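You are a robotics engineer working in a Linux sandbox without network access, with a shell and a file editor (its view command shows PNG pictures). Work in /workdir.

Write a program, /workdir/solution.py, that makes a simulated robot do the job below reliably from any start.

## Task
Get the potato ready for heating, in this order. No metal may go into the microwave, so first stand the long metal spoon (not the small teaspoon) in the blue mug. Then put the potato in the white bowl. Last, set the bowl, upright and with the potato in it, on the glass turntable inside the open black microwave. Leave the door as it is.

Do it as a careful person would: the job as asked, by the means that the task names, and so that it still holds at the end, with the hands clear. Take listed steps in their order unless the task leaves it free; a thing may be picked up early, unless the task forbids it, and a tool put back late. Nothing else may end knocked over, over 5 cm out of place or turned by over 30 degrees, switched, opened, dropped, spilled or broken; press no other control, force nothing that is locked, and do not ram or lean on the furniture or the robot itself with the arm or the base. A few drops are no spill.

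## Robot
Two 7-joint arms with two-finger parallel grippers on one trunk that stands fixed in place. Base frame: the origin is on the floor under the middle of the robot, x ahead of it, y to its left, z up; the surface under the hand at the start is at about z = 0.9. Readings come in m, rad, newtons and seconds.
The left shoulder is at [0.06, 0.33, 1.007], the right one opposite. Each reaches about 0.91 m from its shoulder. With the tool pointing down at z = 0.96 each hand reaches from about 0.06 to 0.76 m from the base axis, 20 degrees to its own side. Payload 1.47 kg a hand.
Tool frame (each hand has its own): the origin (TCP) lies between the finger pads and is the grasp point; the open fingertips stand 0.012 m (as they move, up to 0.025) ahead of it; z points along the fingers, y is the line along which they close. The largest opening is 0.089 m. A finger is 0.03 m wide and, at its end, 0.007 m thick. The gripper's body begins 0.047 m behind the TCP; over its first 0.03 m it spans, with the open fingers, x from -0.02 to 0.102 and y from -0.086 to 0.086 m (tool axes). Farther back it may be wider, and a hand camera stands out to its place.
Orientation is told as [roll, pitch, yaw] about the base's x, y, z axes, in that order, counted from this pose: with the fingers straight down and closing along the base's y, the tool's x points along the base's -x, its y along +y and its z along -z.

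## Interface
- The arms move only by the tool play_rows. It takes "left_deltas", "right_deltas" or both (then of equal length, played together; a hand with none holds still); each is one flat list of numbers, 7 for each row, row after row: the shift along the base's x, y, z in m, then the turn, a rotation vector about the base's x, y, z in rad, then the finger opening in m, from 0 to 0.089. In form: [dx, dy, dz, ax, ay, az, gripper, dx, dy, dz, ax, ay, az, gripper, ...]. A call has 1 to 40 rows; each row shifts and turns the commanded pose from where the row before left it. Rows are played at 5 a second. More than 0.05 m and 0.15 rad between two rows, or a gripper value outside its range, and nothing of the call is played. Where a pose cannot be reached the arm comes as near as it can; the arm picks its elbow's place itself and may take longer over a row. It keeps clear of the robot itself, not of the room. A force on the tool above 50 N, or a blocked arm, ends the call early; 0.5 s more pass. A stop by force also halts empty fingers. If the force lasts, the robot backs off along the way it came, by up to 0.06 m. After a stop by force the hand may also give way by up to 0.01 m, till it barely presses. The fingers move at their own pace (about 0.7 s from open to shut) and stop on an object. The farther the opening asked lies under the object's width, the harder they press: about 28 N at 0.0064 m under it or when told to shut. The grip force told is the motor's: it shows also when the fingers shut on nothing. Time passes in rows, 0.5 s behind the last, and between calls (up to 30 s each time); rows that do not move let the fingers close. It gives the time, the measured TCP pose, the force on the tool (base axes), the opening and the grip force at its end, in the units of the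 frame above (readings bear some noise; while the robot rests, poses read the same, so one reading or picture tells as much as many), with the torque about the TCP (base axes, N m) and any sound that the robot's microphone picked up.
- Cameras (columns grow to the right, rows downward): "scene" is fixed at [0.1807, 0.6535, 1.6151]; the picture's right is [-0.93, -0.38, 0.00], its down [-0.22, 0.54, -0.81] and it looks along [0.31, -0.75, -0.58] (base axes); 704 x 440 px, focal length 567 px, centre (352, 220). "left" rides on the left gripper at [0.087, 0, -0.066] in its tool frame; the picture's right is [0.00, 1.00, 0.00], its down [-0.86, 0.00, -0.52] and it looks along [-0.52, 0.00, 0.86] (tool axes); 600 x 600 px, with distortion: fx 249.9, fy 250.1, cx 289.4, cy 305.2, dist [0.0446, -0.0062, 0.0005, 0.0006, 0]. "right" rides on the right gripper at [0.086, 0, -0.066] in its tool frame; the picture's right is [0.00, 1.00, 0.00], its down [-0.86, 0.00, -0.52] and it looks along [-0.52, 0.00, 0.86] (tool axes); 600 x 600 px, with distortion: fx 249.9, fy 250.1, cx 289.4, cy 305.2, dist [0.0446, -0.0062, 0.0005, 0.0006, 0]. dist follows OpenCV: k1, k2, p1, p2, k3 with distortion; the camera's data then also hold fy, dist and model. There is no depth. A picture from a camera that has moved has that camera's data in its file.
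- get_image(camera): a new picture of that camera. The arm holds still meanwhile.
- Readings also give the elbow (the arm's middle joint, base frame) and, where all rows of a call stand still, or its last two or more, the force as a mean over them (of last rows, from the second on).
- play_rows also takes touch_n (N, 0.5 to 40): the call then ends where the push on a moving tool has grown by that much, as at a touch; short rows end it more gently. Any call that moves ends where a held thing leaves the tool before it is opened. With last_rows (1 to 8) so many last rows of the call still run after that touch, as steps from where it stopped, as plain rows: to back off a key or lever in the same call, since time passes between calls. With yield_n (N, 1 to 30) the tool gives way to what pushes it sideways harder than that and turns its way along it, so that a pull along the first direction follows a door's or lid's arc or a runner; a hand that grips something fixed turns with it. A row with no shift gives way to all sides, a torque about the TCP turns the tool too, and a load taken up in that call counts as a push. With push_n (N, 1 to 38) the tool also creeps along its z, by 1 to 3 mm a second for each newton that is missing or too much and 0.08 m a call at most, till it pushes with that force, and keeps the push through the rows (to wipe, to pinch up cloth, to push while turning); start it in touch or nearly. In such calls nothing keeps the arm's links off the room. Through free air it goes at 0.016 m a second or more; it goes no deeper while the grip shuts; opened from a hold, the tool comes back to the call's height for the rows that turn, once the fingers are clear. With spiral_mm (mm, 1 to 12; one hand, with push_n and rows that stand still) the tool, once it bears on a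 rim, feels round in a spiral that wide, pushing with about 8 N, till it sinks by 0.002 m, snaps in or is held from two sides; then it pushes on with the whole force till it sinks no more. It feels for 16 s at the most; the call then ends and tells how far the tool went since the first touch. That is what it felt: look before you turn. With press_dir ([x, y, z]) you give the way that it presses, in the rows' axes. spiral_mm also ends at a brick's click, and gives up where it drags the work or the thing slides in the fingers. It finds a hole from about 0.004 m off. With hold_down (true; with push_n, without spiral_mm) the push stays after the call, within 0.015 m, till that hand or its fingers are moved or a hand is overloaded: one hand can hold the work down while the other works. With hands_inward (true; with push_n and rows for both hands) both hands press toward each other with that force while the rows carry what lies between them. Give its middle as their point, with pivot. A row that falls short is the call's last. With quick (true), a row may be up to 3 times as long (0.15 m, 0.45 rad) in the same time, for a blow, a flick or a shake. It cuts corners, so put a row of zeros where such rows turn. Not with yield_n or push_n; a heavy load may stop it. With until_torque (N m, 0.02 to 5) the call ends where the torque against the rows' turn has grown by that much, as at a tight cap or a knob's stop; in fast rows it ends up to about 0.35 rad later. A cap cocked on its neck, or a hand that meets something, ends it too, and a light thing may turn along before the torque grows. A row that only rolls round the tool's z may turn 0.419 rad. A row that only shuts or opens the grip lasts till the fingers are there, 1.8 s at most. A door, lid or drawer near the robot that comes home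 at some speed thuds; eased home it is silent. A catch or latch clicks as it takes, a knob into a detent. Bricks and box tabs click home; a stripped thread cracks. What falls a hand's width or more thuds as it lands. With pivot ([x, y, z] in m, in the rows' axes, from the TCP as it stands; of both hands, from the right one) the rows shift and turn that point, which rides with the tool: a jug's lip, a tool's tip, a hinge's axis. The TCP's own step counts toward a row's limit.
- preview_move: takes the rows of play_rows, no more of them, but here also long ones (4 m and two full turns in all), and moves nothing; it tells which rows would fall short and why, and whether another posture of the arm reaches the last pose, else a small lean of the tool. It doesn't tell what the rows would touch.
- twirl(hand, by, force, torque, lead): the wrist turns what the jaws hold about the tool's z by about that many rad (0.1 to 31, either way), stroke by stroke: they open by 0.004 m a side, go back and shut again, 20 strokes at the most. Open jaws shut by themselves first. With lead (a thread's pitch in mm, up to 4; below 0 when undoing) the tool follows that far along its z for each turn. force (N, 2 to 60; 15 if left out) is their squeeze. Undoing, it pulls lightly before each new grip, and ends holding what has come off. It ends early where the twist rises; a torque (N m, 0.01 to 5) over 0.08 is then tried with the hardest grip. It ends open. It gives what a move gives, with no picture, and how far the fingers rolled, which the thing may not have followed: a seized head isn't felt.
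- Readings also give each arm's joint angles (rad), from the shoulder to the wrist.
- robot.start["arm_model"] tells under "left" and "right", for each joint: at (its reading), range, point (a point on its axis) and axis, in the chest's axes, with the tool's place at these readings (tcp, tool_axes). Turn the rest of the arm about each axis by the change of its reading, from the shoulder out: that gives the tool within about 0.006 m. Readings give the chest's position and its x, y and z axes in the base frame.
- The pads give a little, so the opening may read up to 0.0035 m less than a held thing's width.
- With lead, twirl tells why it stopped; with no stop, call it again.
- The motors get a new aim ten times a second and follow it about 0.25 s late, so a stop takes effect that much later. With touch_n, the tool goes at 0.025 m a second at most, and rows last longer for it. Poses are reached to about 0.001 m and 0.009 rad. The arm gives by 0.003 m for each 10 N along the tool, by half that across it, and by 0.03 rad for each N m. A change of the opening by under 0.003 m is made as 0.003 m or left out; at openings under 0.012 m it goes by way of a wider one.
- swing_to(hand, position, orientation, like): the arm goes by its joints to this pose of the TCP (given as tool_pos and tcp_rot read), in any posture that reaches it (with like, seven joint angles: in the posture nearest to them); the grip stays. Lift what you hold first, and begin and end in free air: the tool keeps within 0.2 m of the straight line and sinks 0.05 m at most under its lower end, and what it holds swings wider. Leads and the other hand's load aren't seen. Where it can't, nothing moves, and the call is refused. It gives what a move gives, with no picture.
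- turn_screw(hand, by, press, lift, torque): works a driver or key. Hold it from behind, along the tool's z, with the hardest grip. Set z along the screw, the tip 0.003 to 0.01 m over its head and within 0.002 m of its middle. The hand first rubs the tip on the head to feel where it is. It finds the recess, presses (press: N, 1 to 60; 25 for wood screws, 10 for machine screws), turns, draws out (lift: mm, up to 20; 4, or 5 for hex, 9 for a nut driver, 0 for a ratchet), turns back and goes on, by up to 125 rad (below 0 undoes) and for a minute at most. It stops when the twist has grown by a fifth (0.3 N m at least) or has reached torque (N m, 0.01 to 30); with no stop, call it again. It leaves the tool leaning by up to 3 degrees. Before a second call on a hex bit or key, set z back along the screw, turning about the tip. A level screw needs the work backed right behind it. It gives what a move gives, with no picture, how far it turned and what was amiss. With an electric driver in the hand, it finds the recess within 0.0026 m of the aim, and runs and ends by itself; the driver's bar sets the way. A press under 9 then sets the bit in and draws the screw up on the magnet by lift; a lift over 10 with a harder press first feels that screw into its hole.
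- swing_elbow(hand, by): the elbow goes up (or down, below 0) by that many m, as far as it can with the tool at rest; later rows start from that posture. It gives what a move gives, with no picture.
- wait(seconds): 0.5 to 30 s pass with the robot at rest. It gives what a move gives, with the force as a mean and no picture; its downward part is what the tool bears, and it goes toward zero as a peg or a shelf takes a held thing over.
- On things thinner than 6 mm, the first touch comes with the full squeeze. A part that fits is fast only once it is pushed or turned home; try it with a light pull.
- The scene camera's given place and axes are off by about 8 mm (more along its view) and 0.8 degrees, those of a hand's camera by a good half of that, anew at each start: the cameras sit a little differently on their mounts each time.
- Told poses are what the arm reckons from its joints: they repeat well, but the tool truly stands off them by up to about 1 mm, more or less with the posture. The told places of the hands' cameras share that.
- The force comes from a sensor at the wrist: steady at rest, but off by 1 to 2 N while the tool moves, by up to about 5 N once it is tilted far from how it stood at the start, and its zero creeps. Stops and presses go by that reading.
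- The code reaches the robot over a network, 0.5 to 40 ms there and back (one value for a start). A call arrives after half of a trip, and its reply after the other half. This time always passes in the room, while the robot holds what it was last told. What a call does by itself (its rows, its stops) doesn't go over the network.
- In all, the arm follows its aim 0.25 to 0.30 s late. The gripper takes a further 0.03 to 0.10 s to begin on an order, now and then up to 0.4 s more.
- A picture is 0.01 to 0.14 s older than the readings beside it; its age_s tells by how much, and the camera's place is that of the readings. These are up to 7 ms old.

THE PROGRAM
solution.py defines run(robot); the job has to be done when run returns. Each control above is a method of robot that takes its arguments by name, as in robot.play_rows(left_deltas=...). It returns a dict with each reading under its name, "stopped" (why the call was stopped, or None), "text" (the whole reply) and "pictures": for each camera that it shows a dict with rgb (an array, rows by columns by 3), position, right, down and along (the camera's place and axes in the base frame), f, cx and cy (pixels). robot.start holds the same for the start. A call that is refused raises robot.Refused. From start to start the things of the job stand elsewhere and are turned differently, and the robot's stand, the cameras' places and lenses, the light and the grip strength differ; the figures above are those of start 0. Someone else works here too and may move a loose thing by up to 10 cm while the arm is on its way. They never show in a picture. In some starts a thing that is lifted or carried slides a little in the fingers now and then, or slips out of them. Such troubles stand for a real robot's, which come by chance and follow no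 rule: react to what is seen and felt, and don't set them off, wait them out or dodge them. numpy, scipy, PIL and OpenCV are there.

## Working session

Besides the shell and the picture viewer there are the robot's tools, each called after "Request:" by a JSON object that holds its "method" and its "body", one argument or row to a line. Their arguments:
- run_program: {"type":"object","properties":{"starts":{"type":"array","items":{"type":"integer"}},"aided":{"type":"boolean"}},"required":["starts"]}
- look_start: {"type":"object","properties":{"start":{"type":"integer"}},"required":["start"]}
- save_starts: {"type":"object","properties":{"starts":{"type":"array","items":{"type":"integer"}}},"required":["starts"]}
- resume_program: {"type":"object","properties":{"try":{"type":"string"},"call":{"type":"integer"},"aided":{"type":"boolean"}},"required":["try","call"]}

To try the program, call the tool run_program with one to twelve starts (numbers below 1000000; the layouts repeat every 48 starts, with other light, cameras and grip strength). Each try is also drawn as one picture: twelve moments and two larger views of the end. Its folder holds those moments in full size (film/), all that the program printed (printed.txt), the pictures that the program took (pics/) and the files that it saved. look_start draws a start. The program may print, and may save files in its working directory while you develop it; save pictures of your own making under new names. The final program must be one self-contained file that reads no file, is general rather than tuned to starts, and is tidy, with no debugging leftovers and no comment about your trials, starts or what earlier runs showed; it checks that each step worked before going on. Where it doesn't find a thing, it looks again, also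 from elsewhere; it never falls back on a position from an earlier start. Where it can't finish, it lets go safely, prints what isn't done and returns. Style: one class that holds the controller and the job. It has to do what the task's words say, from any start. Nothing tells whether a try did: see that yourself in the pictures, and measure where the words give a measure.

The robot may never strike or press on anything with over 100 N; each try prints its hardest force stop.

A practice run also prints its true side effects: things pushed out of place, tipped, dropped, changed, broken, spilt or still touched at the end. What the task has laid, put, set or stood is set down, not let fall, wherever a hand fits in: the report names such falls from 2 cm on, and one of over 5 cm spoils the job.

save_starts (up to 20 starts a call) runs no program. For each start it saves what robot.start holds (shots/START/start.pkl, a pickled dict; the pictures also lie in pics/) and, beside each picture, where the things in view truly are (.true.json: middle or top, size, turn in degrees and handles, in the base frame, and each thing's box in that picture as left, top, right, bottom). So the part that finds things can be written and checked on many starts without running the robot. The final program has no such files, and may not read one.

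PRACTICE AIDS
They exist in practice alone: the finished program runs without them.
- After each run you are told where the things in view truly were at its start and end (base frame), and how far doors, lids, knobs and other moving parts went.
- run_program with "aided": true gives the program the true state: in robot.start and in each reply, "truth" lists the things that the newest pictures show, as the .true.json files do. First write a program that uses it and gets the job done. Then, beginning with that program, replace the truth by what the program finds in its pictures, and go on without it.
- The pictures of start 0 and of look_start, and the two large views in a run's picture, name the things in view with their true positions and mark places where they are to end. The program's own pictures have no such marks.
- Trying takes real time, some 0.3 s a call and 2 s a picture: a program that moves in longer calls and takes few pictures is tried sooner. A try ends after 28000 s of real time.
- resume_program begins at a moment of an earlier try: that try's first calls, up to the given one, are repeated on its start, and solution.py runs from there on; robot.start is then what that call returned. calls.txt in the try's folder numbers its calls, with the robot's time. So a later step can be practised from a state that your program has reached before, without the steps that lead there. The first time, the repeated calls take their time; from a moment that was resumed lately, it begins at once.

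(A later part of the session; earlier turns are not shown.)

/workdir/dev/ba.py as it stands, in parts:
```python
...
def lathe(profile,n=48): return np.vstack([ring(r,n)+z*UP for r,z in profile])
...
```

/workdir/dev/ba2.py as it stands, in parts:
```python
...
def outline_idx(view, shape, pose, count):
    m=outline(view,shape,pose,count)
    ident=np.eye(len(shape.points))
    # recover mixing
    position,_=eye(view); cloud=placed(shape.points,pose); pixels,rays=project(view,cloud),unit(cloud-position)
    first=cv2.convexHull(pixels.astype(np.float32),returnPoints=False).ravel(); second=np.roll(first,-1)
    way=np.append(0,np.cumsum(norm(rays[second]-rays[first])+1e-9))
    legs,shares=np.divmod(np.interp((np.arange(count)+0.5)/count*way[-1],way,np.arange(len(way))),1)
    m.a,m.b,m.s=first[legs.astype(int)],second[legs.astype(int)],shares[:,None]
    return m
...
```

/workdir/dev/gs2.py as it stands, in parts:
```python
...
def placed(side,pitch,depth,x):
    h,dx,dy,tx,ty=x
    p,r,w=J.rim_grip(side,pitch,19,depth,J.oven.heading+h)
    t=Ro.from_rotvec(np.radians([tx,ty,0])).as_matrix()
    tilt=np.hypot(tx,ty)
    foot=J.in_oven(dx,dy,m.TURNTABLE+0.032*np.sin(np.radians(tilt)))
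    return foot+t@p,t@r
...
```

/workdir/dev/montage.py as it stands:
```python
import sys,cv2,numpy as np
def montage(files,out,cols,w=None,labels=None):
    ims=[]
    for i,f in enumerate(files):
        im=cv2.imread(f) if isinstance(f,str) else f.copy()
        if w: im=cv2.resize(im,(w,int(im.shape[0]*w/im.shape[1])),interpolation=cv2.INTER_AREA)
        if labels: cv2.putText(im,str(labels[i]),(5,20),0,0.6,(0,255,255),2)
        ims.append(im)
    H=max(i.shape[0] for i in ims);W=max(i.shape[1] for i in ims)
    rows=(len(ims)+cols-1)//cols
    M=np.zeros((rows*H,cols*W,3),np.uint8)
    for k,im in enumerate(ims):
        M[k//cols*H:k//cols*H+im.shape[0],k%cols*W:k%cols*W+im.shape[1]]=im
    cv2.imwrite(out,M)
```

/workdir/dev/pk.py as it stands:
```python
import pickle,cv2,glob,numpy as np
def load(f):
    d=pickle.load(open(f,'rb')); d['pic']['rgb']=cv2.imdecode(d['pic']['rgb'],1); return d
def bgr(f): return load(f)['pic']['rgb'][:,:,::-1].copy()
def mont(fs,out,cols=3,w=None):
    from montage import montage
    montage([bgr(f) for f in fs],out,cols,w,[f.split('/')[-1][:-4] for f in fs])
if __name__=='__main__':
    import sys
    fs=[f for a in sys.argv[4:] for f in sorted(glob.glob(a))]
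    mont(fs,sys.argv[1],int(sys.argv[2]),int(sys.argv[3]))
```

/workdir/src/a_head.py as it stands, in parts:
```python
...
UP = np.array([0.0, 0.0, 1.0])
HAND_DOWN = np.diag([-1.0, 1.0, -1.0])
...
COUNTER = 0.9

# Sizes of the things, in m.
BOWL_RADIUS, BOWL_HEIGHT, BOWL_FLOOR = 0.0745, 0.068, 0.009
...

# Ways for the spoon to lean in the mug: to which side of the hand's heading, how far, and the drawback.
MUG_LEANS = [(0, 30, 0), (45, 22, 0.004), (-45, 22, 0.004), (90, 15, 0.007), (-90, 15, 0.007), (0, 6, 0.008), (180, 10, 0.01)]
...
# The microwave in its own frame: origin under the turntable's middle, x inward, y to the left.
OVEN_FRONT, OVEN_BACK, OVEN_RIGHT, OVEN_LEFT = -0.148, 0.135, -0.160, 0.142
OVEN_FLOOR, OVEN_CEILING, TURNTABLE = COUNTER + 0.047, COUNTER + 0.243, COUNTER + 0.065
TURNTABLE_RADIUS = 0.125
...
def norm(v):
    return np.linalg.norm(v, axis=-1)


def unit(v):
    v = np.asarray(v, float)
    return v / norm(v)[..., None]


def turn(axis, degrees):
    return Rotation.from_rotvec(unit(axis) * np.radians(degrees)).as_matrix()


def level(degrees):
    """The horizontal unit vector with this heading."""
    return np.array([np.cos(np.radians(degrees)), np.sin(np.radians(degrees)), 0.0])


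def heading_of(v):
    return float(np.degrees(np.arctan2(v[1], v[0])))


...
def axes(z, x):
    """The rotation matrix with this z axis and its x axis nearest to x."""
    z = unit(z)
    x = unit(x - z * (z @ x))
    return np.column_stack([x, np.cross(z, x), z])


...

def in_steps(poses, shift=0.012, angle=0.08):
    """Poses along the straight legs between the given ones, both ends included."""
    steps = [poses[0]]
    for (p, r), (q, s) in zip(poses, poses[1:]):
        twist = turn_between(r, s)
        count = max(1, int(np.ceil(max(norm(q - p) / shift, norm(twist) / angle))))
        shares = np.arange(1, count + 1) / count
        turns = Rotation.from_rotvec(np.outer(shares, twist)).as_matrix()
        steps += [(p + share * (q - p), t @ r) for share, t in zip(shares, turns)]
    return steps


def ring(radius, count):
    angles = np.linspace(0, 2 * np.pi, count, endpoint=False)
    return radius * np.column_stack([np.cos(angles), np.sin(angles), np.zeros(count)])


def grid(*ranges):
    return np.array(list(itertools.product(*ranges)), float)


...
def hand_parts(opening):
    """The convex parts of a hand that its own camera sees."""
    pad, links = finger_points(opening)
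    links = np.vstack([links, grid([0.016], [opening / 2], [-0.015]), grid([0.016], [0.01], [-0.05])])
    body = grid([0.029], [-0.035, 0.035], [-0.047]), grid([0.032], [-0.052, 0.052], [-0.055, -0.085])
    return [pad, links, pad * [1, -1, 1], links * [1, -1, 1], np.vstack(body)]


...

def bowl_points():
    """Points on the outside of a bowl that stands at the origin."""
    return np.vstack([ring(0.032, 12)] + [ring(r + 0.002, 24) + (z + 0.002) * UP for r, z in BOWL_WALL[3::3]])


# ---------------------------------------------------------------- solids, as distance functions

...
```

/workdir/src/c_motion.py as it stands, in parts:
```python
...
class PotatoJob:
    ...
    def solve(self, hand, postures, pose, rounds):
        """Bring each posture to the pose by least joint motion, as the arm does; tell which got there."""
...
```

View /tmp/v/m.png

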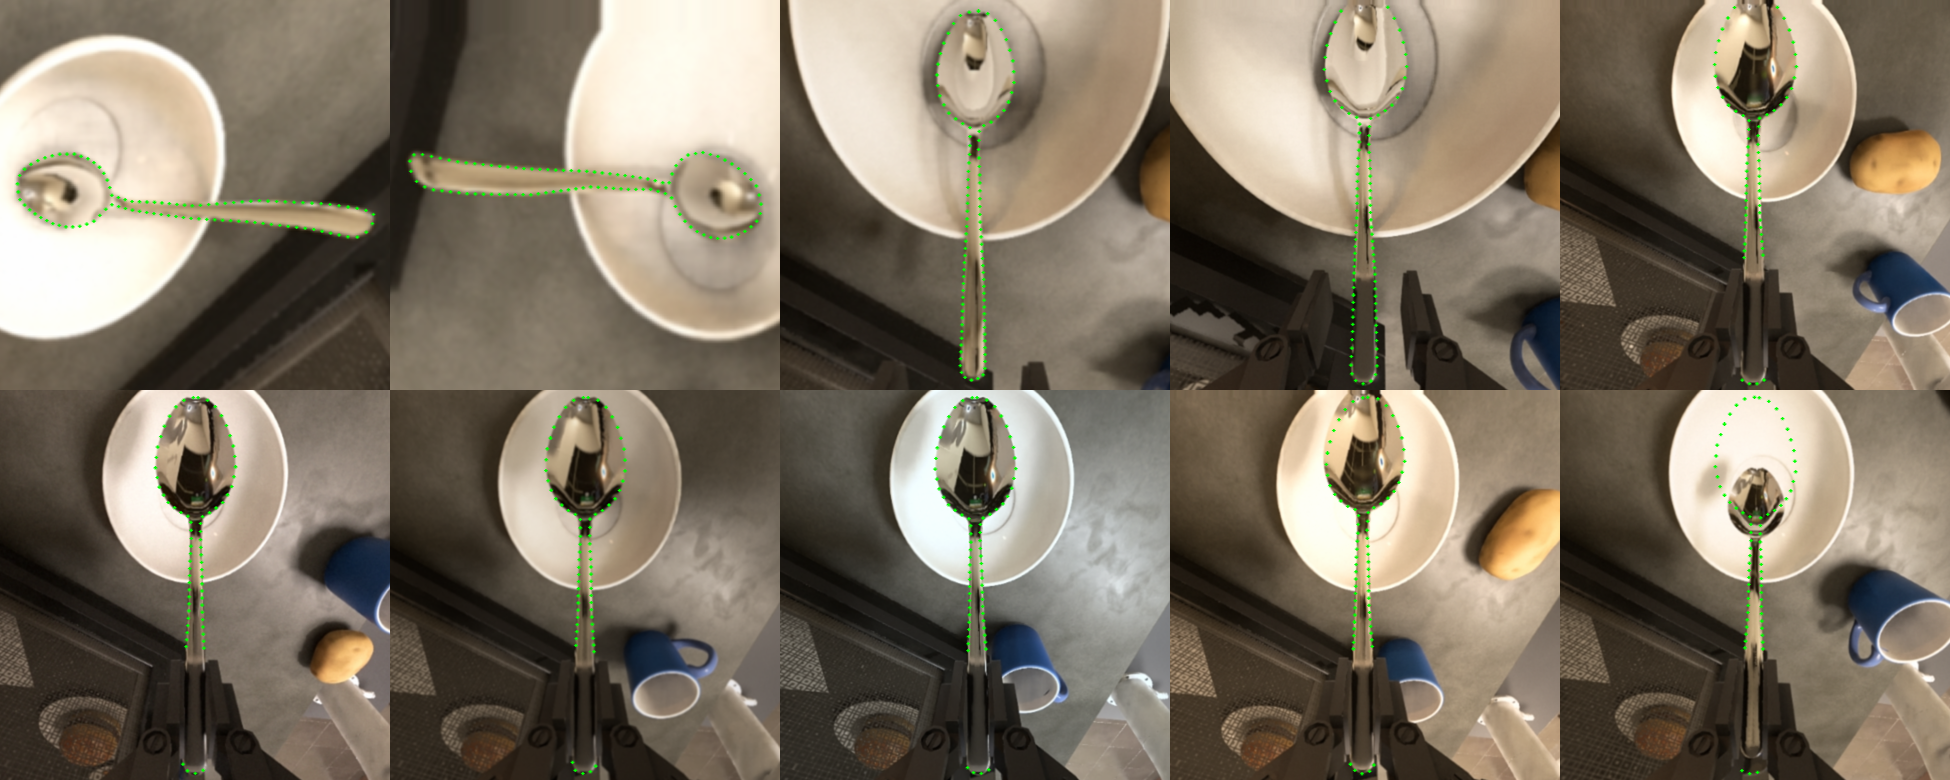

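```bash
cd /workdir; python3 - <<'E'
s=open('/workdir/src/a_head.py').read()
old=s[s.index('# Sizes of the things'):s.index('# Ways for the spoon')]
new='''# The things, in m. Profiles are (radius, height); the spoon's is (way from the tip, half width, height).
BOWL_RADIUS, BOWL_HEIGHT, BOWL_FLOOR = 0.075, 0.068, 0.009
BOWL_PROFILE = [(0.028, 0), (0.045, 0.014), (0.0573, 0.025), (0.0657, 0.037), (0.0715, 0.049), (0.0752, 0.0685)]
BOWL_WALL = np.array([(0, 0.005), (0.028, 0.005), (0.042, 0.015), (0.053, 0.025), (0.061, 0.037), (0.0665, 0.049),
                      (0.0725, 0.066)])
MUG_RADIUS, MUG_HEIGHT, MUG_FLOOR, MUG_HANDLE = 0.0394, 0.096, 0.008, 0.077
POTATO_HALF = np.array([0.0455, 0.033, 0.0265])
SPOON_PROFILE = np.array([(0, 0, 0), (2, 7, 0), (7, 11.8, 0), (15, 15.9, 0.4), (25, 18.9, 0.6), (35, 19.8, 1), (44, 17.9, 1),
                          (51, 14.3, 1.3), (56, 8.9, 1.4), (60, 2.4, 3.4), (72, 2.1, 7), (85, 2.8, 6.5), (105, 3.4, 5.8),
                          (135, 5.2, -1.3), (165, 6.2, -3.3), (182, 6.6, -1.2), (187, 5.3, -0.3), (189, 0, 0)]) / 1000
SPOON_TIP, SPOON_END = np.array([-0.15, 0, 0]), np.array([0.039, 0, 0])  # from where it is gripped

'''
s=s.replace(old,new)
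s=s.replace('OVEN_FRONT, OVEN_BACK, OVEN_RIGHT, OVEN_LEFT = -0.148, 0.135, -0.160, 0.142','OVEN_FRONT, OVEN_BACK, OVEN_SIDE = -0.144, 0.135, 0.155')
s=s.replace('COUNTER + 0.047, COUNTER + 0.243, COUNTER + 0.065','COUNTER + 0.0476, COUNTER + 0.2485, COUNTER + 0.065')
s=s.replace('''def turn(axis, degrees):
    return Rotation.from_rotvec(unit(axis) * np.radians(degrees)).as_matrix()''','''def turn(axis, degrees):
    """The rotation matrix, or one for each of several angles."""
    return Rotation.from_rotvec(np.multiply.outer(np.radians(degrees), unit(axis))).as_matrix()''')
s=s.replace('''def in_steps(''','''def placed(points, pose):
    """Points given in the axes of a pose (place, rotation matrix), or of each of several, in the axes outside."""
    place, rotation = pose
    return points @ np.swapaxes(rotation, -1, -2) + (place if place.ndim == 1 else place[:, None])


def joined(outer, inner):
    """A pose that is given in the axes of another, in the axes outside."""
    return placed(inner[0], outer), outer[1] @ inner[1]


def inverse(pose):
    return -pose[0] @ pose[1], pose[1].T


def nudged(pose, twist):
    """The pose after a shift and a turn in its own axes."""
    return joined(pose, (twist[:3], cv2.Rodrigues(twist[3:])[0]))


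def in_steps(''')
s=s.replace('''def grid(''','''def lathe(profile, count):
    return np.vstack([ring(radius, count) + height * UP for radius, height in profile])


def grid(''')
old=s[s.index('def bowl_points'):s.index('# ---------------------------------------------------------------- solids')]
s=s.replace(old,'')
open('/workdir/src/a_head.py','w').write(s)
E
cat > src/b_see.py <<'E'


# ---------------------------------------------------------------- how the things look

def opening_points(margin, count):
    """Points round the microwave's opening, this far outside it."""
    corners = [(OVEN_FRONT, y * (OVEN_SIDE + margin), z) for y, z in (
        (-1, OVEN_FLOOR - margin), (1, OVEN_FLOOR - margin), (1, OVEN_CEILING + margin), (-1, OVEN_CEILING + margin))]
    return np.vstack([np.linspace(a, b, count, endpoint=False) for a, b in zip(corners, corners[1:] + corners[:1])])


def spoon_points(first):
    """The edge of the spoon, from this row of its profile on."""
    side = SPOON_PROFILE[first:] + SPOON_TIP
    return np.vstack([side, side[-2:None if first else 0:-1] * [1, -1, 1]])


def potato_points():
    ball = lathe([(np.cos(angle), np.sin(angle)) for angle in np.linspace(-1.4, 1.4, 11)], 24)
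    return POTATO_HALF * ball / ((np.abs(ball) ** 2.25).sum(1, keepdims=True)) ** (1 / 2.25)


# points: its outline, or a cloud whose hull that is; colour: what it has more of than the things round it;
# inner, outer: pairs of points on and off it; sign: a colour that these points have to show at least so much;
# play: how far a fit may shift and turn it, in its own axes; slack: how far its edges may lie off the outline.
SHAPES = {
    "oven": Record(points=opening_points(0, 1), convex=True, colour="light", sign=None, slack=0.002,
                   inner=opening_points(-0.011, 10), outer=opening_points(0.011, 10), play=(0.02, 0.02, 0, 0, 0, 0.1)),
    "bowl": Record(points=lathe(BOWL_PROFILE, 48), convex=True, colour="white", sign=None, slack=0.0015,
                   inner=lathe([(0.067, BOWL_HEIGHT)], 32), outer=lathe([(0.084, BOWL_HEIGHT)], 32), play=(0.02, 0.02, 0, 0, 0, 0)),
    "mug": Record(points=lathe([(0.0375, 0.003), (MUG_RADIUS, MUG_HEIGHT)], 36), convex=True, colour=None, slack=0.0015,
                  sign=("blue", lathe([(0.039, 0.02), (0.039, 0.07), (0.055, 0.07)], 32), 0.02),
                  inner=lathe([(0.034, MUG_HEIGHT)], 24), outer=lathe([(0.047, MUG_HEIGHT)], 24), play=(0.02, 0.02, 0, 0, 0, 0)),
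    "potato": Record(points=potato_points(), convex=True, colour="yellow", slack=0.004,
                     sign=("yellow", lathe([(0.01, 0.015), (0.02, 0.01)], 12), 0.25),
                     inner=ring(0.7, 20) * POTATO_HALF, outer=ring(1.35, 20) * POTATO_HALF, play=(0.02, 0.02, 0, 0, 0, 0.5)),
    "spoon": Record(points=spoon_points(0), convex=False, colour=None, sign=None, slack=0.0012, inner=None,
                    play=(0.006, 0.006, 0.002, 0.1, 0.03, 0.06)),
}


# ---------------------------------------------------------------- pictures

def view_of(picture, mount, hidden):
    """A hand camera's picture freed of distortion, with maps of its colours, of its edges and of what is not hidden."""
    focal, centre = np.array([picture["f"], picture["fy"]]), np.array([picture["cx"], picture["cy"]])
    lens = np.vstack([np.column_stack([np.diag(focal), centre]), UP])
    maps = cv2.initUndistortRectifyMap(lens, np.array(picture["dist"]), None, lens, picture["rgb"].shape[1::-1], cv2.CV_32FC1)
    rgb = cv2.remap(picture["rgb"].astype(np.float32), *maps, cv2.INTER_LINEAR, borderMode=cv2.BORDER_REPLICATE)
    rgb = cv2.GaussianBlur(rgb, (0, 0), 0.6)
    frame = Rotation.from_matrix(np.column_stack([picture[name] for name in ("right", "down", "along")])).as_matrix()
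    view = Record(rgb=rgb, colours=colours_of(rgb), grain=grain_of(rgb), focal=focal, centre=centre, mount=mount,
                  pose=(np.array(picture["position"]), frame), blocks=[])
    clear = cv2.remap(np.ones(rgb.shape[:2], np.uint8), *maps, cv2.INTER_NEAREST)
    for part in hidden:
        cv2.fillConvexPoly(clear, cv2.convexHull(np.clip(project(view, part), -3000, 3000).astype(np.int32)), 0)
    view.clear = cv2.erode(clear, np.ones((9, 9)), borderValue=0)
    return view


def colours_of(rgb):
    logs = np.log(cv2.GaussianBlur(rgb, (0, 0), 1.0) + 8)
    light = logs.mean(-1)
    tint = logs - light[..., None]
    cast = np.median(tint, axis=(0, 1)) * np.clip((5.6 - light[..., None]) / 0.45, 0, 1)  # highlights lose the cast
    red, green, blue = np.moveaxis(tint - cast, -1, 0)
    yellow = np.clip((np.minimum((red + green) / 2, red) - blue - 0.1) / 0.25, 0, 1)
    blue = np.clip((blue - red - 0.15) / 0.5, 0, 1)
    return {"light": light, "blue": blue, "yellow": yellow, "white": light - blue - 0.5 * yellow}


def grain_of(rgb):
    """At each pixel the direction across its edge, as a vector of twice the angle; clear edges have length 1."""
    across, down = (cv2.Sobel(np.sqrt(rgb + 20), cv2.CV_32F, *order) / 8 for order in ((1, 0), (0, 1)))
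    grain = np.dstack([(across ** 2 - down ** 2).sum(-1), 2 * (across * down).sum(-1)])
    return grain / ((across ** 2 + down ** 2).sum(-1)[..., None] + 0.05)


def eye(view):
    """The camera's pose, with the error of its mount allowed for."""
    return nudged(view.pose, view.mount)


def project(view, points):
    local = placed(points, inverse(eye(view)))
    return local[..., :2] / np.maximum(local[..., 2:], 0.002) * view.focal + view.centre


def pixels_for(view, length, place):
    """How many pixels this length takes up at this place."""
    return length * view.focal[0] / max(placed(place, inverse(eye(view)))[2], 0.08)


def sample(image, pixels):
    flat = np.clip(pixels, -1000, 2000).astype(np.float32).reshape(-1, pixels.shape[-2], 2)
    return cv2.remap(image, flat, None, cv2.INTER_LINEAR).reshape(pixels.shape[:-1] + image.shape[2:])


def in_sight(view, points, name):
    """Which of these points of the named thing the camera sees."""
    seen = sample(view.clear, project(view, points)) > 0
    rays = points + np.linspace(0.03, 0.85, 30)[:, None, None] * (eye(view)[0] - points)
    for other, solid in view.blocks:
        if other != name:
            seen &= solid(rays).min(0) > 0
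    return seen


# ---------------------------------------------------------------- finding a shape in pictures

def likeness(view, shape, poses):
    """How well the shape matches the picture at each of many poses, roughly."""
    if shape.inner is None:
        stations = np.linspace(0, len(shape.points) - 1, 40)
        path = np.column_stack([np.interp(stations, np.arange(len(shape.points)), values) for values in shape.points.T])
        ends = project(view, placed(path, poses))
        middles, legs = (ends[:, 1:] + ends[:, :-1]) / 2, np.diff(ends, axis=1)
        across, down = np.moveaxis(unit(legs + 1e-9), -1, 0)
        grain = sample(cv2.GaussianBlur(view.grain, (0, 0), max(1, pixels_for(view, 0.001, poses[0].mean(0)))), middles)
        match = (grain[..., 0] * (down ** 2 - across ** 2) - grain[..., 1] * 2 * across * down) * sample(view.clear, middles)
        weights = np.sqrt(norm(np.diff(path, axis=0)))
        return match @ weights / weights.sum()
    inner, outer = project(view, placed(shape.inner, poses)), project(view, placed(shape.outer, poses))
    shade = view.colours[shape.colour or "light"]
    match = np.clip(sample(shade, inner) - sample(shade, outer), -0.6, 0.6) * sample(view.clear, inner) * sample(view.clear, outer)
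    return match.mean(1)


def signs(view, shape, poses):
    """How fully the thing's telling colour shows at a pose, or at each of many: from 0 to 1."""
    if shape.sign is None:
        return 1.0
    colour, points, needed = shape.sign
    return np.minimum(sample(view.colours[colour] * view.clear, project(view, placed(points, poses))).mean(-1) / needed, 1)


def outline(view, shape, pose, count=64):
    """Evenly spread places on the outline of a shape, as points in its own axes, and their outward normals in the picture."""
    cloud = placed(shape.points, pose)
    pixels, rays = project(view, cloud), unit(cloud - eye(view)[0])
    first = cv2.convexHull(pixels.astype(np.float32), returnPoints=False).ravel() if shape.convex else np.arange(len(cloud))
    second = np.roll(first, -1)
    area = np.sum(pixels[first, 0] * pixels[second, 1] - pixels[first, 1] * pixels[second, 0])
    way = np.append(0, np.cumsum(norm(rays[second] - rays[first]) + 1e-9))
    legs, shares = np.divmod(np.interp((np.arange(count) + 0.5) / count * way[-1], way, np.arange(len(way))), 1)
    first, second = first[legs.astype(int)], second[legs.astype(int)]
    points = shape.points[first] + shares[:, None] * (shape.points[second] - shape.points[first])
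    return points, unit(pixels[second] - pixels[first] + 1e-9)[:, ::-1] * [1, -1] * (1 if area > 0 else -1)


def edges(view, name, shape, pose, reach):
    """The likeliest edge within reach of each place on a thing's outline, and how clear it is (0 to 1)."""
    points, normals = outline(view, shape, pose)
    pixels, seen = project(view, placed(points, pose)), in_sight(view, placed(points, pose), name)
    reach = np.clip(round(pixels_for(view, reach, placed(points.mean(0), pose))), 2, 20)
    offsets = np.arange(-reach - 3, reach + 3.1, 0.5)
    lines = pixels[:, None] + offsets[:, None] * normals[:, None]
    rgb = np.mean([sample(view.rgb, lines + side * normals[:, None, ::-1] * [1, -1]) for side in (-1, 0, 1)], axis=0)
    change = norm(rgb[:, 8:-4] - rgb[:, 4:-8]) / np.sqrt(rgb[:, 6:-6].mean(-1) + 20)
    peaks = change * (change >= ndimage.maximum_filter1d(change, 3))
    if shape.colour:
        shade = sample(view.colours[shape.colour], lines)
        peaks *= np.clip((shade[:, :-12] - shade[:, 12:]) / 0.25, 0, 1)
    offsets = offsets[6:-6]
    best = np.argmax(np.sqrt(peaks) * np.exp(-0.5 * (offsets / reach) ** 2), axis=1)
    near = change ** 2 * (np.abs(offsets - offsets[best, None]) < 1.1) + 1e-9
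    strength = peaks[np.arange(len(best)), best] ** 2
    return Record(view=view, points=points, normals=normals, seen=seen, reach=reach, weights=seen * strength / (strength + 0.7),
                  pixels=pixels + (near @ offsets / near.sum(1))[:, None] * normals)


def misses(found, pose):
    """By how many pixels the outline of a thing at this pose misses the edges found."""
    return ((project(found.view, placed(found.points, pose)) - found.pixels) * found.normals).sum(1)


def fitted(views, name, shape, start):
    """Fit a shape to the edges near this pose. Tell how much of its outline is in sight, and how much lies on edges."""
    play, steps = np.array(shape.play), np.zeros(6)
    for reach in (0.012, 0.006, 0.003, 0.003):
        found = [edges(view, name, shape, nudged(start, play * steps), reach) for view in views]
        for _ in range(3):
            trials = [nudged(start, play * (steps + step)) for step in np.vstack([np.zeros(6), 1e-3 * np.eye(6)])]
            errors = np.array([np.concatenate([misses(part, pose) for part in found]) for pose in trials])
            scales = np.concatenate([np.full(len(part.seen), part.reach / 3) for part in found])
            weights = np.concatenate([part.weights for part in found]) / (1 + (errors[0] / scales) ** 2)
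            slopes = (errors[1:] - errors[0]) * 1e3
            steps -= np.linalg.solve(slopes * weights @ slopes.T + 6 * np.eye(6), slopes * weights @ errors[0] + 6 * steps)
    pose = nudged(start, play * steps)
    hits = [part.weights / (1 + (misses(part, pose) / max(1.2, pixels_for(part.view, shape.slack, pose[0]))) ** 4) for part in found]
    sign = max(signs(view, shape, pose) for view in views)
    return Record(pose=pose, edges=found, seen=sum(part.seen.mean() for part in found), matched=sign * sum(part.mean() for part in hits))


def search(views, name, shape, poses, count=4):
    """Fit the shape from the few most promising of many poses."""
    scores = []
    for first in range(0, len(poses[0]), 8000):
        part = poses[0][first:first + 8000], poses[1][first:first + 8000]
        scores.append(sum(likeness(view, shape, part) for view in views) * np.max([signs(view, shape, part) for view in views], axis=0))
    scores, corners, fits = np.concatenate(scores), placed(shape.points[[0, len(shape.points) // 2]], poses), []
    for _ in range(count):
        best = np.argmax(scores)
        if scores[best] > 0.03:
            fits.append(fitted(views, name, shape, (poses[0][best], poses[1][best])))
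            fits[-1].rough = scores[best]
        scores[norm(corners - corners[best]).max(1) < 0.015] = 0
    return fits


def upright_poses(xs, ys, z, headings=(0,)):
    table = grid(xs, ys, [z], headings)
    return table[:, :3], turn(UP, table[:, 3])
E
cat > dev/see.py <<'E'
import sys,glob,pickle,time; sys.path.insert(0,'/workdir/dev')
import pk
from montage import montage
exec(open('/workdir/src/a_head.py').read()+open('/workdir/src/b_see.py').read())
def tool_of(last,hand): return np.array(last[hand+'_tool_pos']), Rotation.from_euler('xyz',last[hand+'_tcp_rot']).as_matrix()@HAND_DOWN
def lv(f,mount=None):
    d=pk.load(f); hand='left' if f.endswith('left.pkl') else 'right'; tool=tool_of(d['last'],hand)
    v=view_of(d['pic'],np.zeros(6) if mount is None else mount,[placed(p,tool) for p in hand_parts(d['last'][hand+'_opening'])])
    v.tool=tool; v.hand=hand; v.last=d['last']; v.name=f.split('/')[-2][4:]+' '+f.split('/')[-1][:-4]
    v.T={t['name']:t for t in d.get('truth',[]) if t.get('centre',[0,0])[1]<0.5}
    return v
def canvas(v,mask=False):
    im=np.clip(v.rgb[:,:,::-1],0,255).astype(np.uint8).copy()
    if mask: im[v.clear==0]=im[v.clear==0]//2+np.array([0,0,90],np.uint8)
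    return im
def dots(im,px,col=(0,255,0),k=1,r=1):
    for p in px:
        if np.abs(p).max()<3000: cv2.circle(im,tuple(int(x) for x in np.round(((p+0.5)*k-0.5)*16)),int(r*16),col,-1,cv2.LINE_AA,4)
def crop(v,px_list,size=300,pad=15,cols=((0,255,0),(0,0,255),(255,0,255),(255,255,0))):
    a=np.clip(np.vstack(px_list),0,599); c=(a.min(0)+a.max(0))/2; h=(a.max(0)-a.min(0)).max()/2+pad; k=size/(2*h); o=c-h
    im=cv2.warpAffine(canvas(v),np.array([[k,0,-k*o[0]],[0,k,-k*o[1]]]),(size,size),flags=cv2.INTER_CUBIC)
    for px,col in zip(px_list,cols): dots(im,(px-o)*k,col,r=1.1)
    return im
def shot(fit,i=0,size=300,pad=15):
    e=fit.edges[i]; px=project(e.view,placed(e.points,fit.pose)); return crop(e.view,[px[e.seen],px[~e.seen]],size,pad)
def tpos(n,T):
    t=T.get({'oven':'microwave cavity','bowl':'cereal bowl'}.get(n,n))
    if t is None: return None
    c=np.array(t.get('centre',t.get('top')))
    return c-0.018*level(t['yaw']) if n=='mug' else c
E
cat > dev/s1.py <<'E'
from see import *
M=pickle.load(open('/tmp/mounts2.pkl','rb'))
xs,ys=np.arange(0.17,0.72,0.007),np.arange(-0.55,0.32,0.007)
P={'bowl':upright_poses(xs,ys,COUNTER),'mug':upright_poses(xs,ys,COUNTER),'potato':upright_poses(np.arange(0.17,0.72,0.012),np.arange(-0.55,0.32,0.012),COUNTER+0.0265,(0,45,90,135)),
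   'oven':upright_poses(np.arange(0.7,1.05,0.015),np.arange(-0.55,0.05,0.012),0,range(-40,11,5))}
name=sys.argv[1]; ims=[];labs=[]
for tag in sys.argv[2:]:
  for r in M:
    for f in sorted(glob.glob(f'../runs/{r}/p*{tag}.pkl'))[:1]:
        v=lv(f,M[r]['right'] if 'right' in f else None); t0=time.time()
        fits=search([v],name,SHAPES[name],P[name]); t=tpos(name,v.T)
        fits.sort(key=lambda q:-q.matched)
        print(f'{v.name:32s} {time.time()-t0:.1f}s',' | '.join(f"{q.matched:.2f}/{q.seen:.2f} r{q.rough:.2f} e{'-' if t is None else round(norm((q.pose[0]-t)[:2])*1000,1)}" for i,q in enumerate(fits) if i==0 or norm(q.pose[0]-fits[0].pose[0])>0.004))
        if fits: ims.append(shot(fits[0],0,200)); labs.append(v.name)
montage(ims,'/tmp/v/m.png',9,200)
E
cd dev; python3 s1.py oven first_right oven_right; python3 s1.py bowl first_right survey_right survey_left abovebowl_right; python3 s1.py mug survey_right survey_left beforemug_left
```

```text
start0 p01_first_right           0.2s 0.97/1.00 r0.60 e0.7
start1 p01_first_right           0.1s 0.95/0.98 r0.58 e1.1
start4 p01_first_right           0.1s 0.93/0.98 r0.57 e1.6
start9 p01_first_right           0.1s 0.97/1.00 r0.58 e1.0
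start15 p01_first_right          0.1s 0.91/0.92 r0.55 e3.6
start17 p01_first_right          0.1s 0.82/0.97 r0.57 e3.5
start0 p02_oven_right            0.1s 0.77/0.78 r0.44 e1.0
start1 p02_oven_right            0.1s 0.78/0.80 r0.45 e2.3
start4 p02_oven_right            0.1s 0.64/0.77 r0.45 e0.9
start9 p02_oven_right            0.2s 0.76/0.77 r0.46 e0.7
start15 p02_oven_right           0.2s 0.74/0.75 r0.43 e1.9
start17 p02_oven_right           0.2s 0.62/0.81 r0.46 e1.9
start0 p01_first_right           0.1s 0.99/1.00 r0.58 e0.5 | 0.32/1.00 r0.28 e305.2 | 0.22/0.64 r0.28 e452.2
start1 p01_first_right           0.1s 0.98/1.00 r0.59 e0.4 | 0.34/1.00 r0.28 e449.8 | 0.30/1.00 r0.30 e447.7
start4 p01_first_right           0.1s 0.97/1.00 r0.27 e1.0 | 0.27/1.00 r0.26 e300.1 | 0.23/0.70 r0.27 e449.8
start9 p01_first_right           0.1s 0.97/1.00 r0.58 e0.8 | 0.32/1.00 r0.27 e462.4 | 0.28/0.84 r0.32 e447.4
start15 p01_first_right          0.1s 0.97/1.00 r0.25 e1.7 | 0.24/0.67 r0.28 e437.9
start17 p01_first_right          0.1s 0.98/1.00 r0.58 e2.0 | 0.27/0.86 r0.28 e454.3
start0 p03_survey_right          0.1s 0.71/0.73 r0.20 e1.6 | 0.19/1.00 r0.18 e463.0
start1 p03_survey_right          0.1s 0.82/0.84 r0.20 e0.1 | 0.25/1.00 r0.28 e218.3 | 0.21/1.00 r0.18 e201.5
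start4 p03_survey_right          0.1s 0.76/0.78 r0.45 e0.6 | 0.21/1.00 r0.21 e258.7 | 0.12/1.00 r0.22 e83.7
start9 p03_survey_right          0.1s 0.81/0.83 r0.19 e0.8 | 0.19/1.00 r0.21 e78.1 | 0.18/1.00 r0.20 e249.3
start15 p03_survey_right         0.1s 0.71/0.73 r0.42 e1.0 | 0.16/1.00 r0.21 e88.6 | 0.13/0.84 r0.19 e76.7
start17 p03_survey_right         0.1s 0.74/0.77 r0.18 e0.6 | 0.15/1.00 r0.23 e87.3 | 0.11/1.00 r0.19 e93.3
start0 p04_survey_left           0.1s 0.81/1.00 r0.52 e5.7 | 0.55/1.00 r0.36 e164.4 | 0.22/1.00 r0.32 e403.6
start1 p04_survey_left           0.1s 0.93/1.00 r0.44 e15.1 | 0.44/1.00 r0.32 e183.4
start4 p04_survey_left           0.1s 0.75/1.00 r0.43 e5.7 | 0.40/1.00 r0.41 e155.4 | 0.19/1.00 r0.34 e382.9
start9 p04_survey_left           0.1s 0.93/1.00 r0.45 e1.6
start15 p04_survey_left          0.1s 0.91/1.00 r0.42 e5.6
start17 p04_survey_left          0.1s 0.89/1.00 r0.36 e8.8 | 0.28/1.00 r0.34 e168.2
start0 p24_abovebowl_right       0.1s 0.92/0.95 r0.25 e0.2
start1 p24_abovebowl_right       0.1s 0.87/0.98 r0.26 e0.4 | 0.50/0.97 r0.28 e6.1 | 0.50/0.97 r0.37 e8.3
start4 p24_abovebowl_right       0.1s 0.85/0.95 r0.28 e1.5
start9 p24_abovebowl_right       0.1s 0.90/0.95 r0.44 e0.2
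start15 p24_abovebowl_right      0.1s 0.89/0.95 r0.34 e0.3
start17 p24_abovebowl_right      0.1s 0.85/0.97 r0.37 e0.9
start0 p03_survey_right          0.2s 0.90/1.00 r0.47 e2.1 | 0.40/1.00 r0.16 e19.8 | 0.21/1.00 r0.12 e38.2 | 0.20/1.00 r0.14 e52.0
start1 p03_survey_right          0.1s 0.85/1.00 r0.45 e0.3 | 0.61/1.00 r0.17 e5.9 | 0.32/1.00 r0.20 e100.9 | 0.29/1.00 r0.24 e99.0
start4 p03_survey_right          0.1s 0.84/1.00 r0.48 e0.7 | 0.32/1.00 r0.20 e22.7 | 0.28/1.00 r0.24 e47.5 | 0.22/1.00 r0.19 e97.7
start9 p03_survey_right          0.1s 0.90/1.00 r0.46 e0.7 | 0.76/1.00 r0.21 e5.0 | 0.42/1.00 r0.16 e41.6
start15 p03_survey_right         0.1s 0.92/1.00 r0.17 e1.2 | 0.33/1.00 r0.18 e15.8 | 0.08/1.00 r0.18 e47.6
start17 p03_survey_right         0.1s 0.91/1.00 r0.38 e0.4 | 0.28/1.00 r0.13 e45.8 | 0.23/1.00 r0.12 e96.4 | 0.18/1.00 r0.12 e94.3
start0 p04_survey_left           0.1s 0.90/1.00 r0.57 e3.9 | 0.56/1.00 r0.36 e103.6 | 0.55/1.00 r0.36 e787.8 | 0.49/1.00 r0.37 e794.8
start1 p04_survey_left           0.2s 0.92/1.00 r0.53 e11.5 | 0.58/1.00 r0.32 e527.0 | 0.53/1.00 r0.32 e546.3 | 0.50/1.00 r0.31 e554.5
start4 p04_survey_left           0.1s 0.87/1.00 r0.48 e3.2 | 0.64/1.00 r0.37 e748.0 | 0.64/1.00 r0.33 e632.9 | 0.61/1.00 r0.34 e734.3
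start9 p04_survey_left           0.1s 0.89/1.00 r0.53 e1.9 | 0.69/1.00 r0.31 e6.4 | 0.59/1.00 r0.31 e607.9 | 0.59/1.00 r0.32 e603.3
start15 p04_survey_left          0.2s 0.85/1.00 r0.54 e5.6 | 0.78/1.00 r0.27 e9.9 | 0.61/1.00 r0.28 e632.9
start17 p04_survey_left          0.1s 0.84/1.00 r0.48 e7.7 | 0.55/1.00 r0.34 e693.2 | 0.49/1.00 r0.39 e715.9 | 0.48/1.00 r0.37 e705.4
start0 p10_beforemug_left        0.1s 0.91/1.00 r0.57 e3.9 | 0.58/1.00 r0.34 e778.2 | 0.53/1.00 r0.36 e792.7 | 0.52/1.00 r0.36 e786.0
start1 p10_beforemug_left        0.2s 0.92/1.00 r0.53 e11.5 | 0.61/1.00 r0.31 e526.8 | 0.54/1.00 r0.29 e538.7 | 0.43/1.00 r0.29 e557.2
start4 p10_beforemug_left        0.1s 0.87/1.00 r0.47 e3.1 | 0.65/1.00 r0.31 e730.6 | 0.59/1.00 r0.35 e742.1 | 0.54/1.00 r0.30 e49.5
start9 p10_beforemug_left        0.1s 0.88/1.00 r0.53 e2.0 | 0.69/1.00 r0.30 e8.4 | 0.59/1.00 r0.28 e24.6
start15 p10_beforemug_left       0.1s 0.83/1.00 r0.55 e5.6 | 0.63/1.00 r0.24 e638.4 | 0.58/1.00 r0.25 e646.9
start17 p10_beforemug_left       0.1s 0.85/1.00 r0.47 e7.7 | 0.51/1.00 r0.36 e695.2 | 0.49/1.00 r0.39 e713.3 | 0.48/1.00 r0.38 e705.4
```

```bash
cd /workdir/dev; cat > s2.py <<'E'
from see import *
M=pickle.load(open('/tmp/mounts2.pkl','rb'))
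xs,ys=np.arange(0.17,0.72,0.012),np.arange(-0.55,0.32,0.012)
ims=[]
for tag in ['p03_survey_right','p14_survey_right','survey_left','abovepotato_right','nearpotato_right','awaypotato_right','p22_survey_right','abovebowl_right']:
  s=f'{tag:18s}'
  for r in M:
    for f in sorted(glob.glob(f'../runs/{r}/*{tag}.pkl'))[:1]:
        v=lv(f,M[r]['right'] if 'right' in f else None); t=tpos('potato',v.T)
        z=COUNTER+0.0265+(0.009 if t is not None and t[2]>0.93 else 0)
        fits=search([v],'potato',SHAPES['potato'],upright_poses(xs,ys,z,(0,45,90,135))); fits.sort(key=lambda q:-q.matched)
        if not fits or t is None: s+=' none'; continue
        q=fits[0]; others=[o.matched for o in fits if norm(o.pose[0]-q.pose[0])>0.03]
        s+=f" |{q.matched:.2f}/{q.seen:.2f} e{norm((q.pose[0]-t)[:2])*1000:.0f} a{(heading_of(q.pose[1][:,0])-v.T['potato']['yaw']+90)%180-90:.0f} o{max(others,default=0):.1f}"
        ims.append(shot(q,0,160,8))
  print(s)
montage(ims,'/tmp/v/m.png',12,160)
E
python3 s2.py
```

```text
p03_survey_right   |0.98/1.00 e3 a-8 o0.0 |0.93/1.00 e3 a-5 o0.0 |0.97/1.00 e1 a-10 o0.0 |0.98/1.00 e3 a-12 o0.0 |0.96/1.00 e3 a-4 o0.0 |0.97/1.00 e1 a-5 o0.0
p14_survey_right   |0.98/1.00 e2 a-8 o0.0 |0.92/1.00 e2 a-8 o0.0 |0.96/1.00 e1 a-10 o0.0 |0.97/1.00 e3 a-4 o0.0 |0.97/1.00 e3 a-4 o0.0 |0.98/1.00 e1 a-4 o0.0
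survey_left        |0.93/1.00 e7 a5 o0.0 |0.95/1.00 e10 a-5 o0.0 |0.84/1.00 e5 a23 o0.4 |0.85/1.00 e7 a-12 o0.0 |0.92/1.00 e10 a-2 o0.0 |0.82/1.00 e10 a-10 o0.4
abovepotato_right  |0.89/1.00 e1 a-5 o0.0 |0.94/1.00 e3 a-6 o0.0 |0.87/1.00 e2 a-5 o0.0 |0.91/1.00 e1 a-6 o0.0 |0.95/1.00 e4 a-10 o0.0 |0.89/1.00 e2 a-5 o0.0
nearpotato_right   |0.88/1.00 e1 a-8 o0.0 |0.93/1.00 e4 a-4 o0.0 |0.86/1.00 e2 a-6 o0.0 |0.89/1.00 e2 a-4 o0.0 |0.92/1.00 e5 a-10 o0.0 |0.86/1.00 e3 a-8 o0.0
awaypotato_right   |0.94/1.00 e1 a-4 o0.0 |0.93/1.00 e2 a-6 o0.0 |0.92/1.00 e2 a-4 o0.0 |0.94/1.00 e1 a-4 o0.0 |0.94/1.00 e3 a-9 o0.0 |0.91/1.00 e3 a-3 o0.5
p22_survey_right   |0.93/1.00 e2 a-13 o0.0 |0.90/1.00 e1 a1 o0.0 |0.93/1.00 e2 a-12 o0.0 |0.95/1.00 e3 a-13 o0.0 |0.90/1.00 e1 a-3 o0.0 |0.93/1.00 e2 a-13 o0.0
abovebowl_right    |0.41/1.00 e22 a-48 o0.0 |0.37/1.00 e9 a25 o0.2 |0.46/1.00 e11 a-14 o0.3 |0.44/1.00 e13 a-14 o0.3 |0.52/1.00 e4 a-7 o0.5 |0.48/1.00 e11 a-13 o0.4
```

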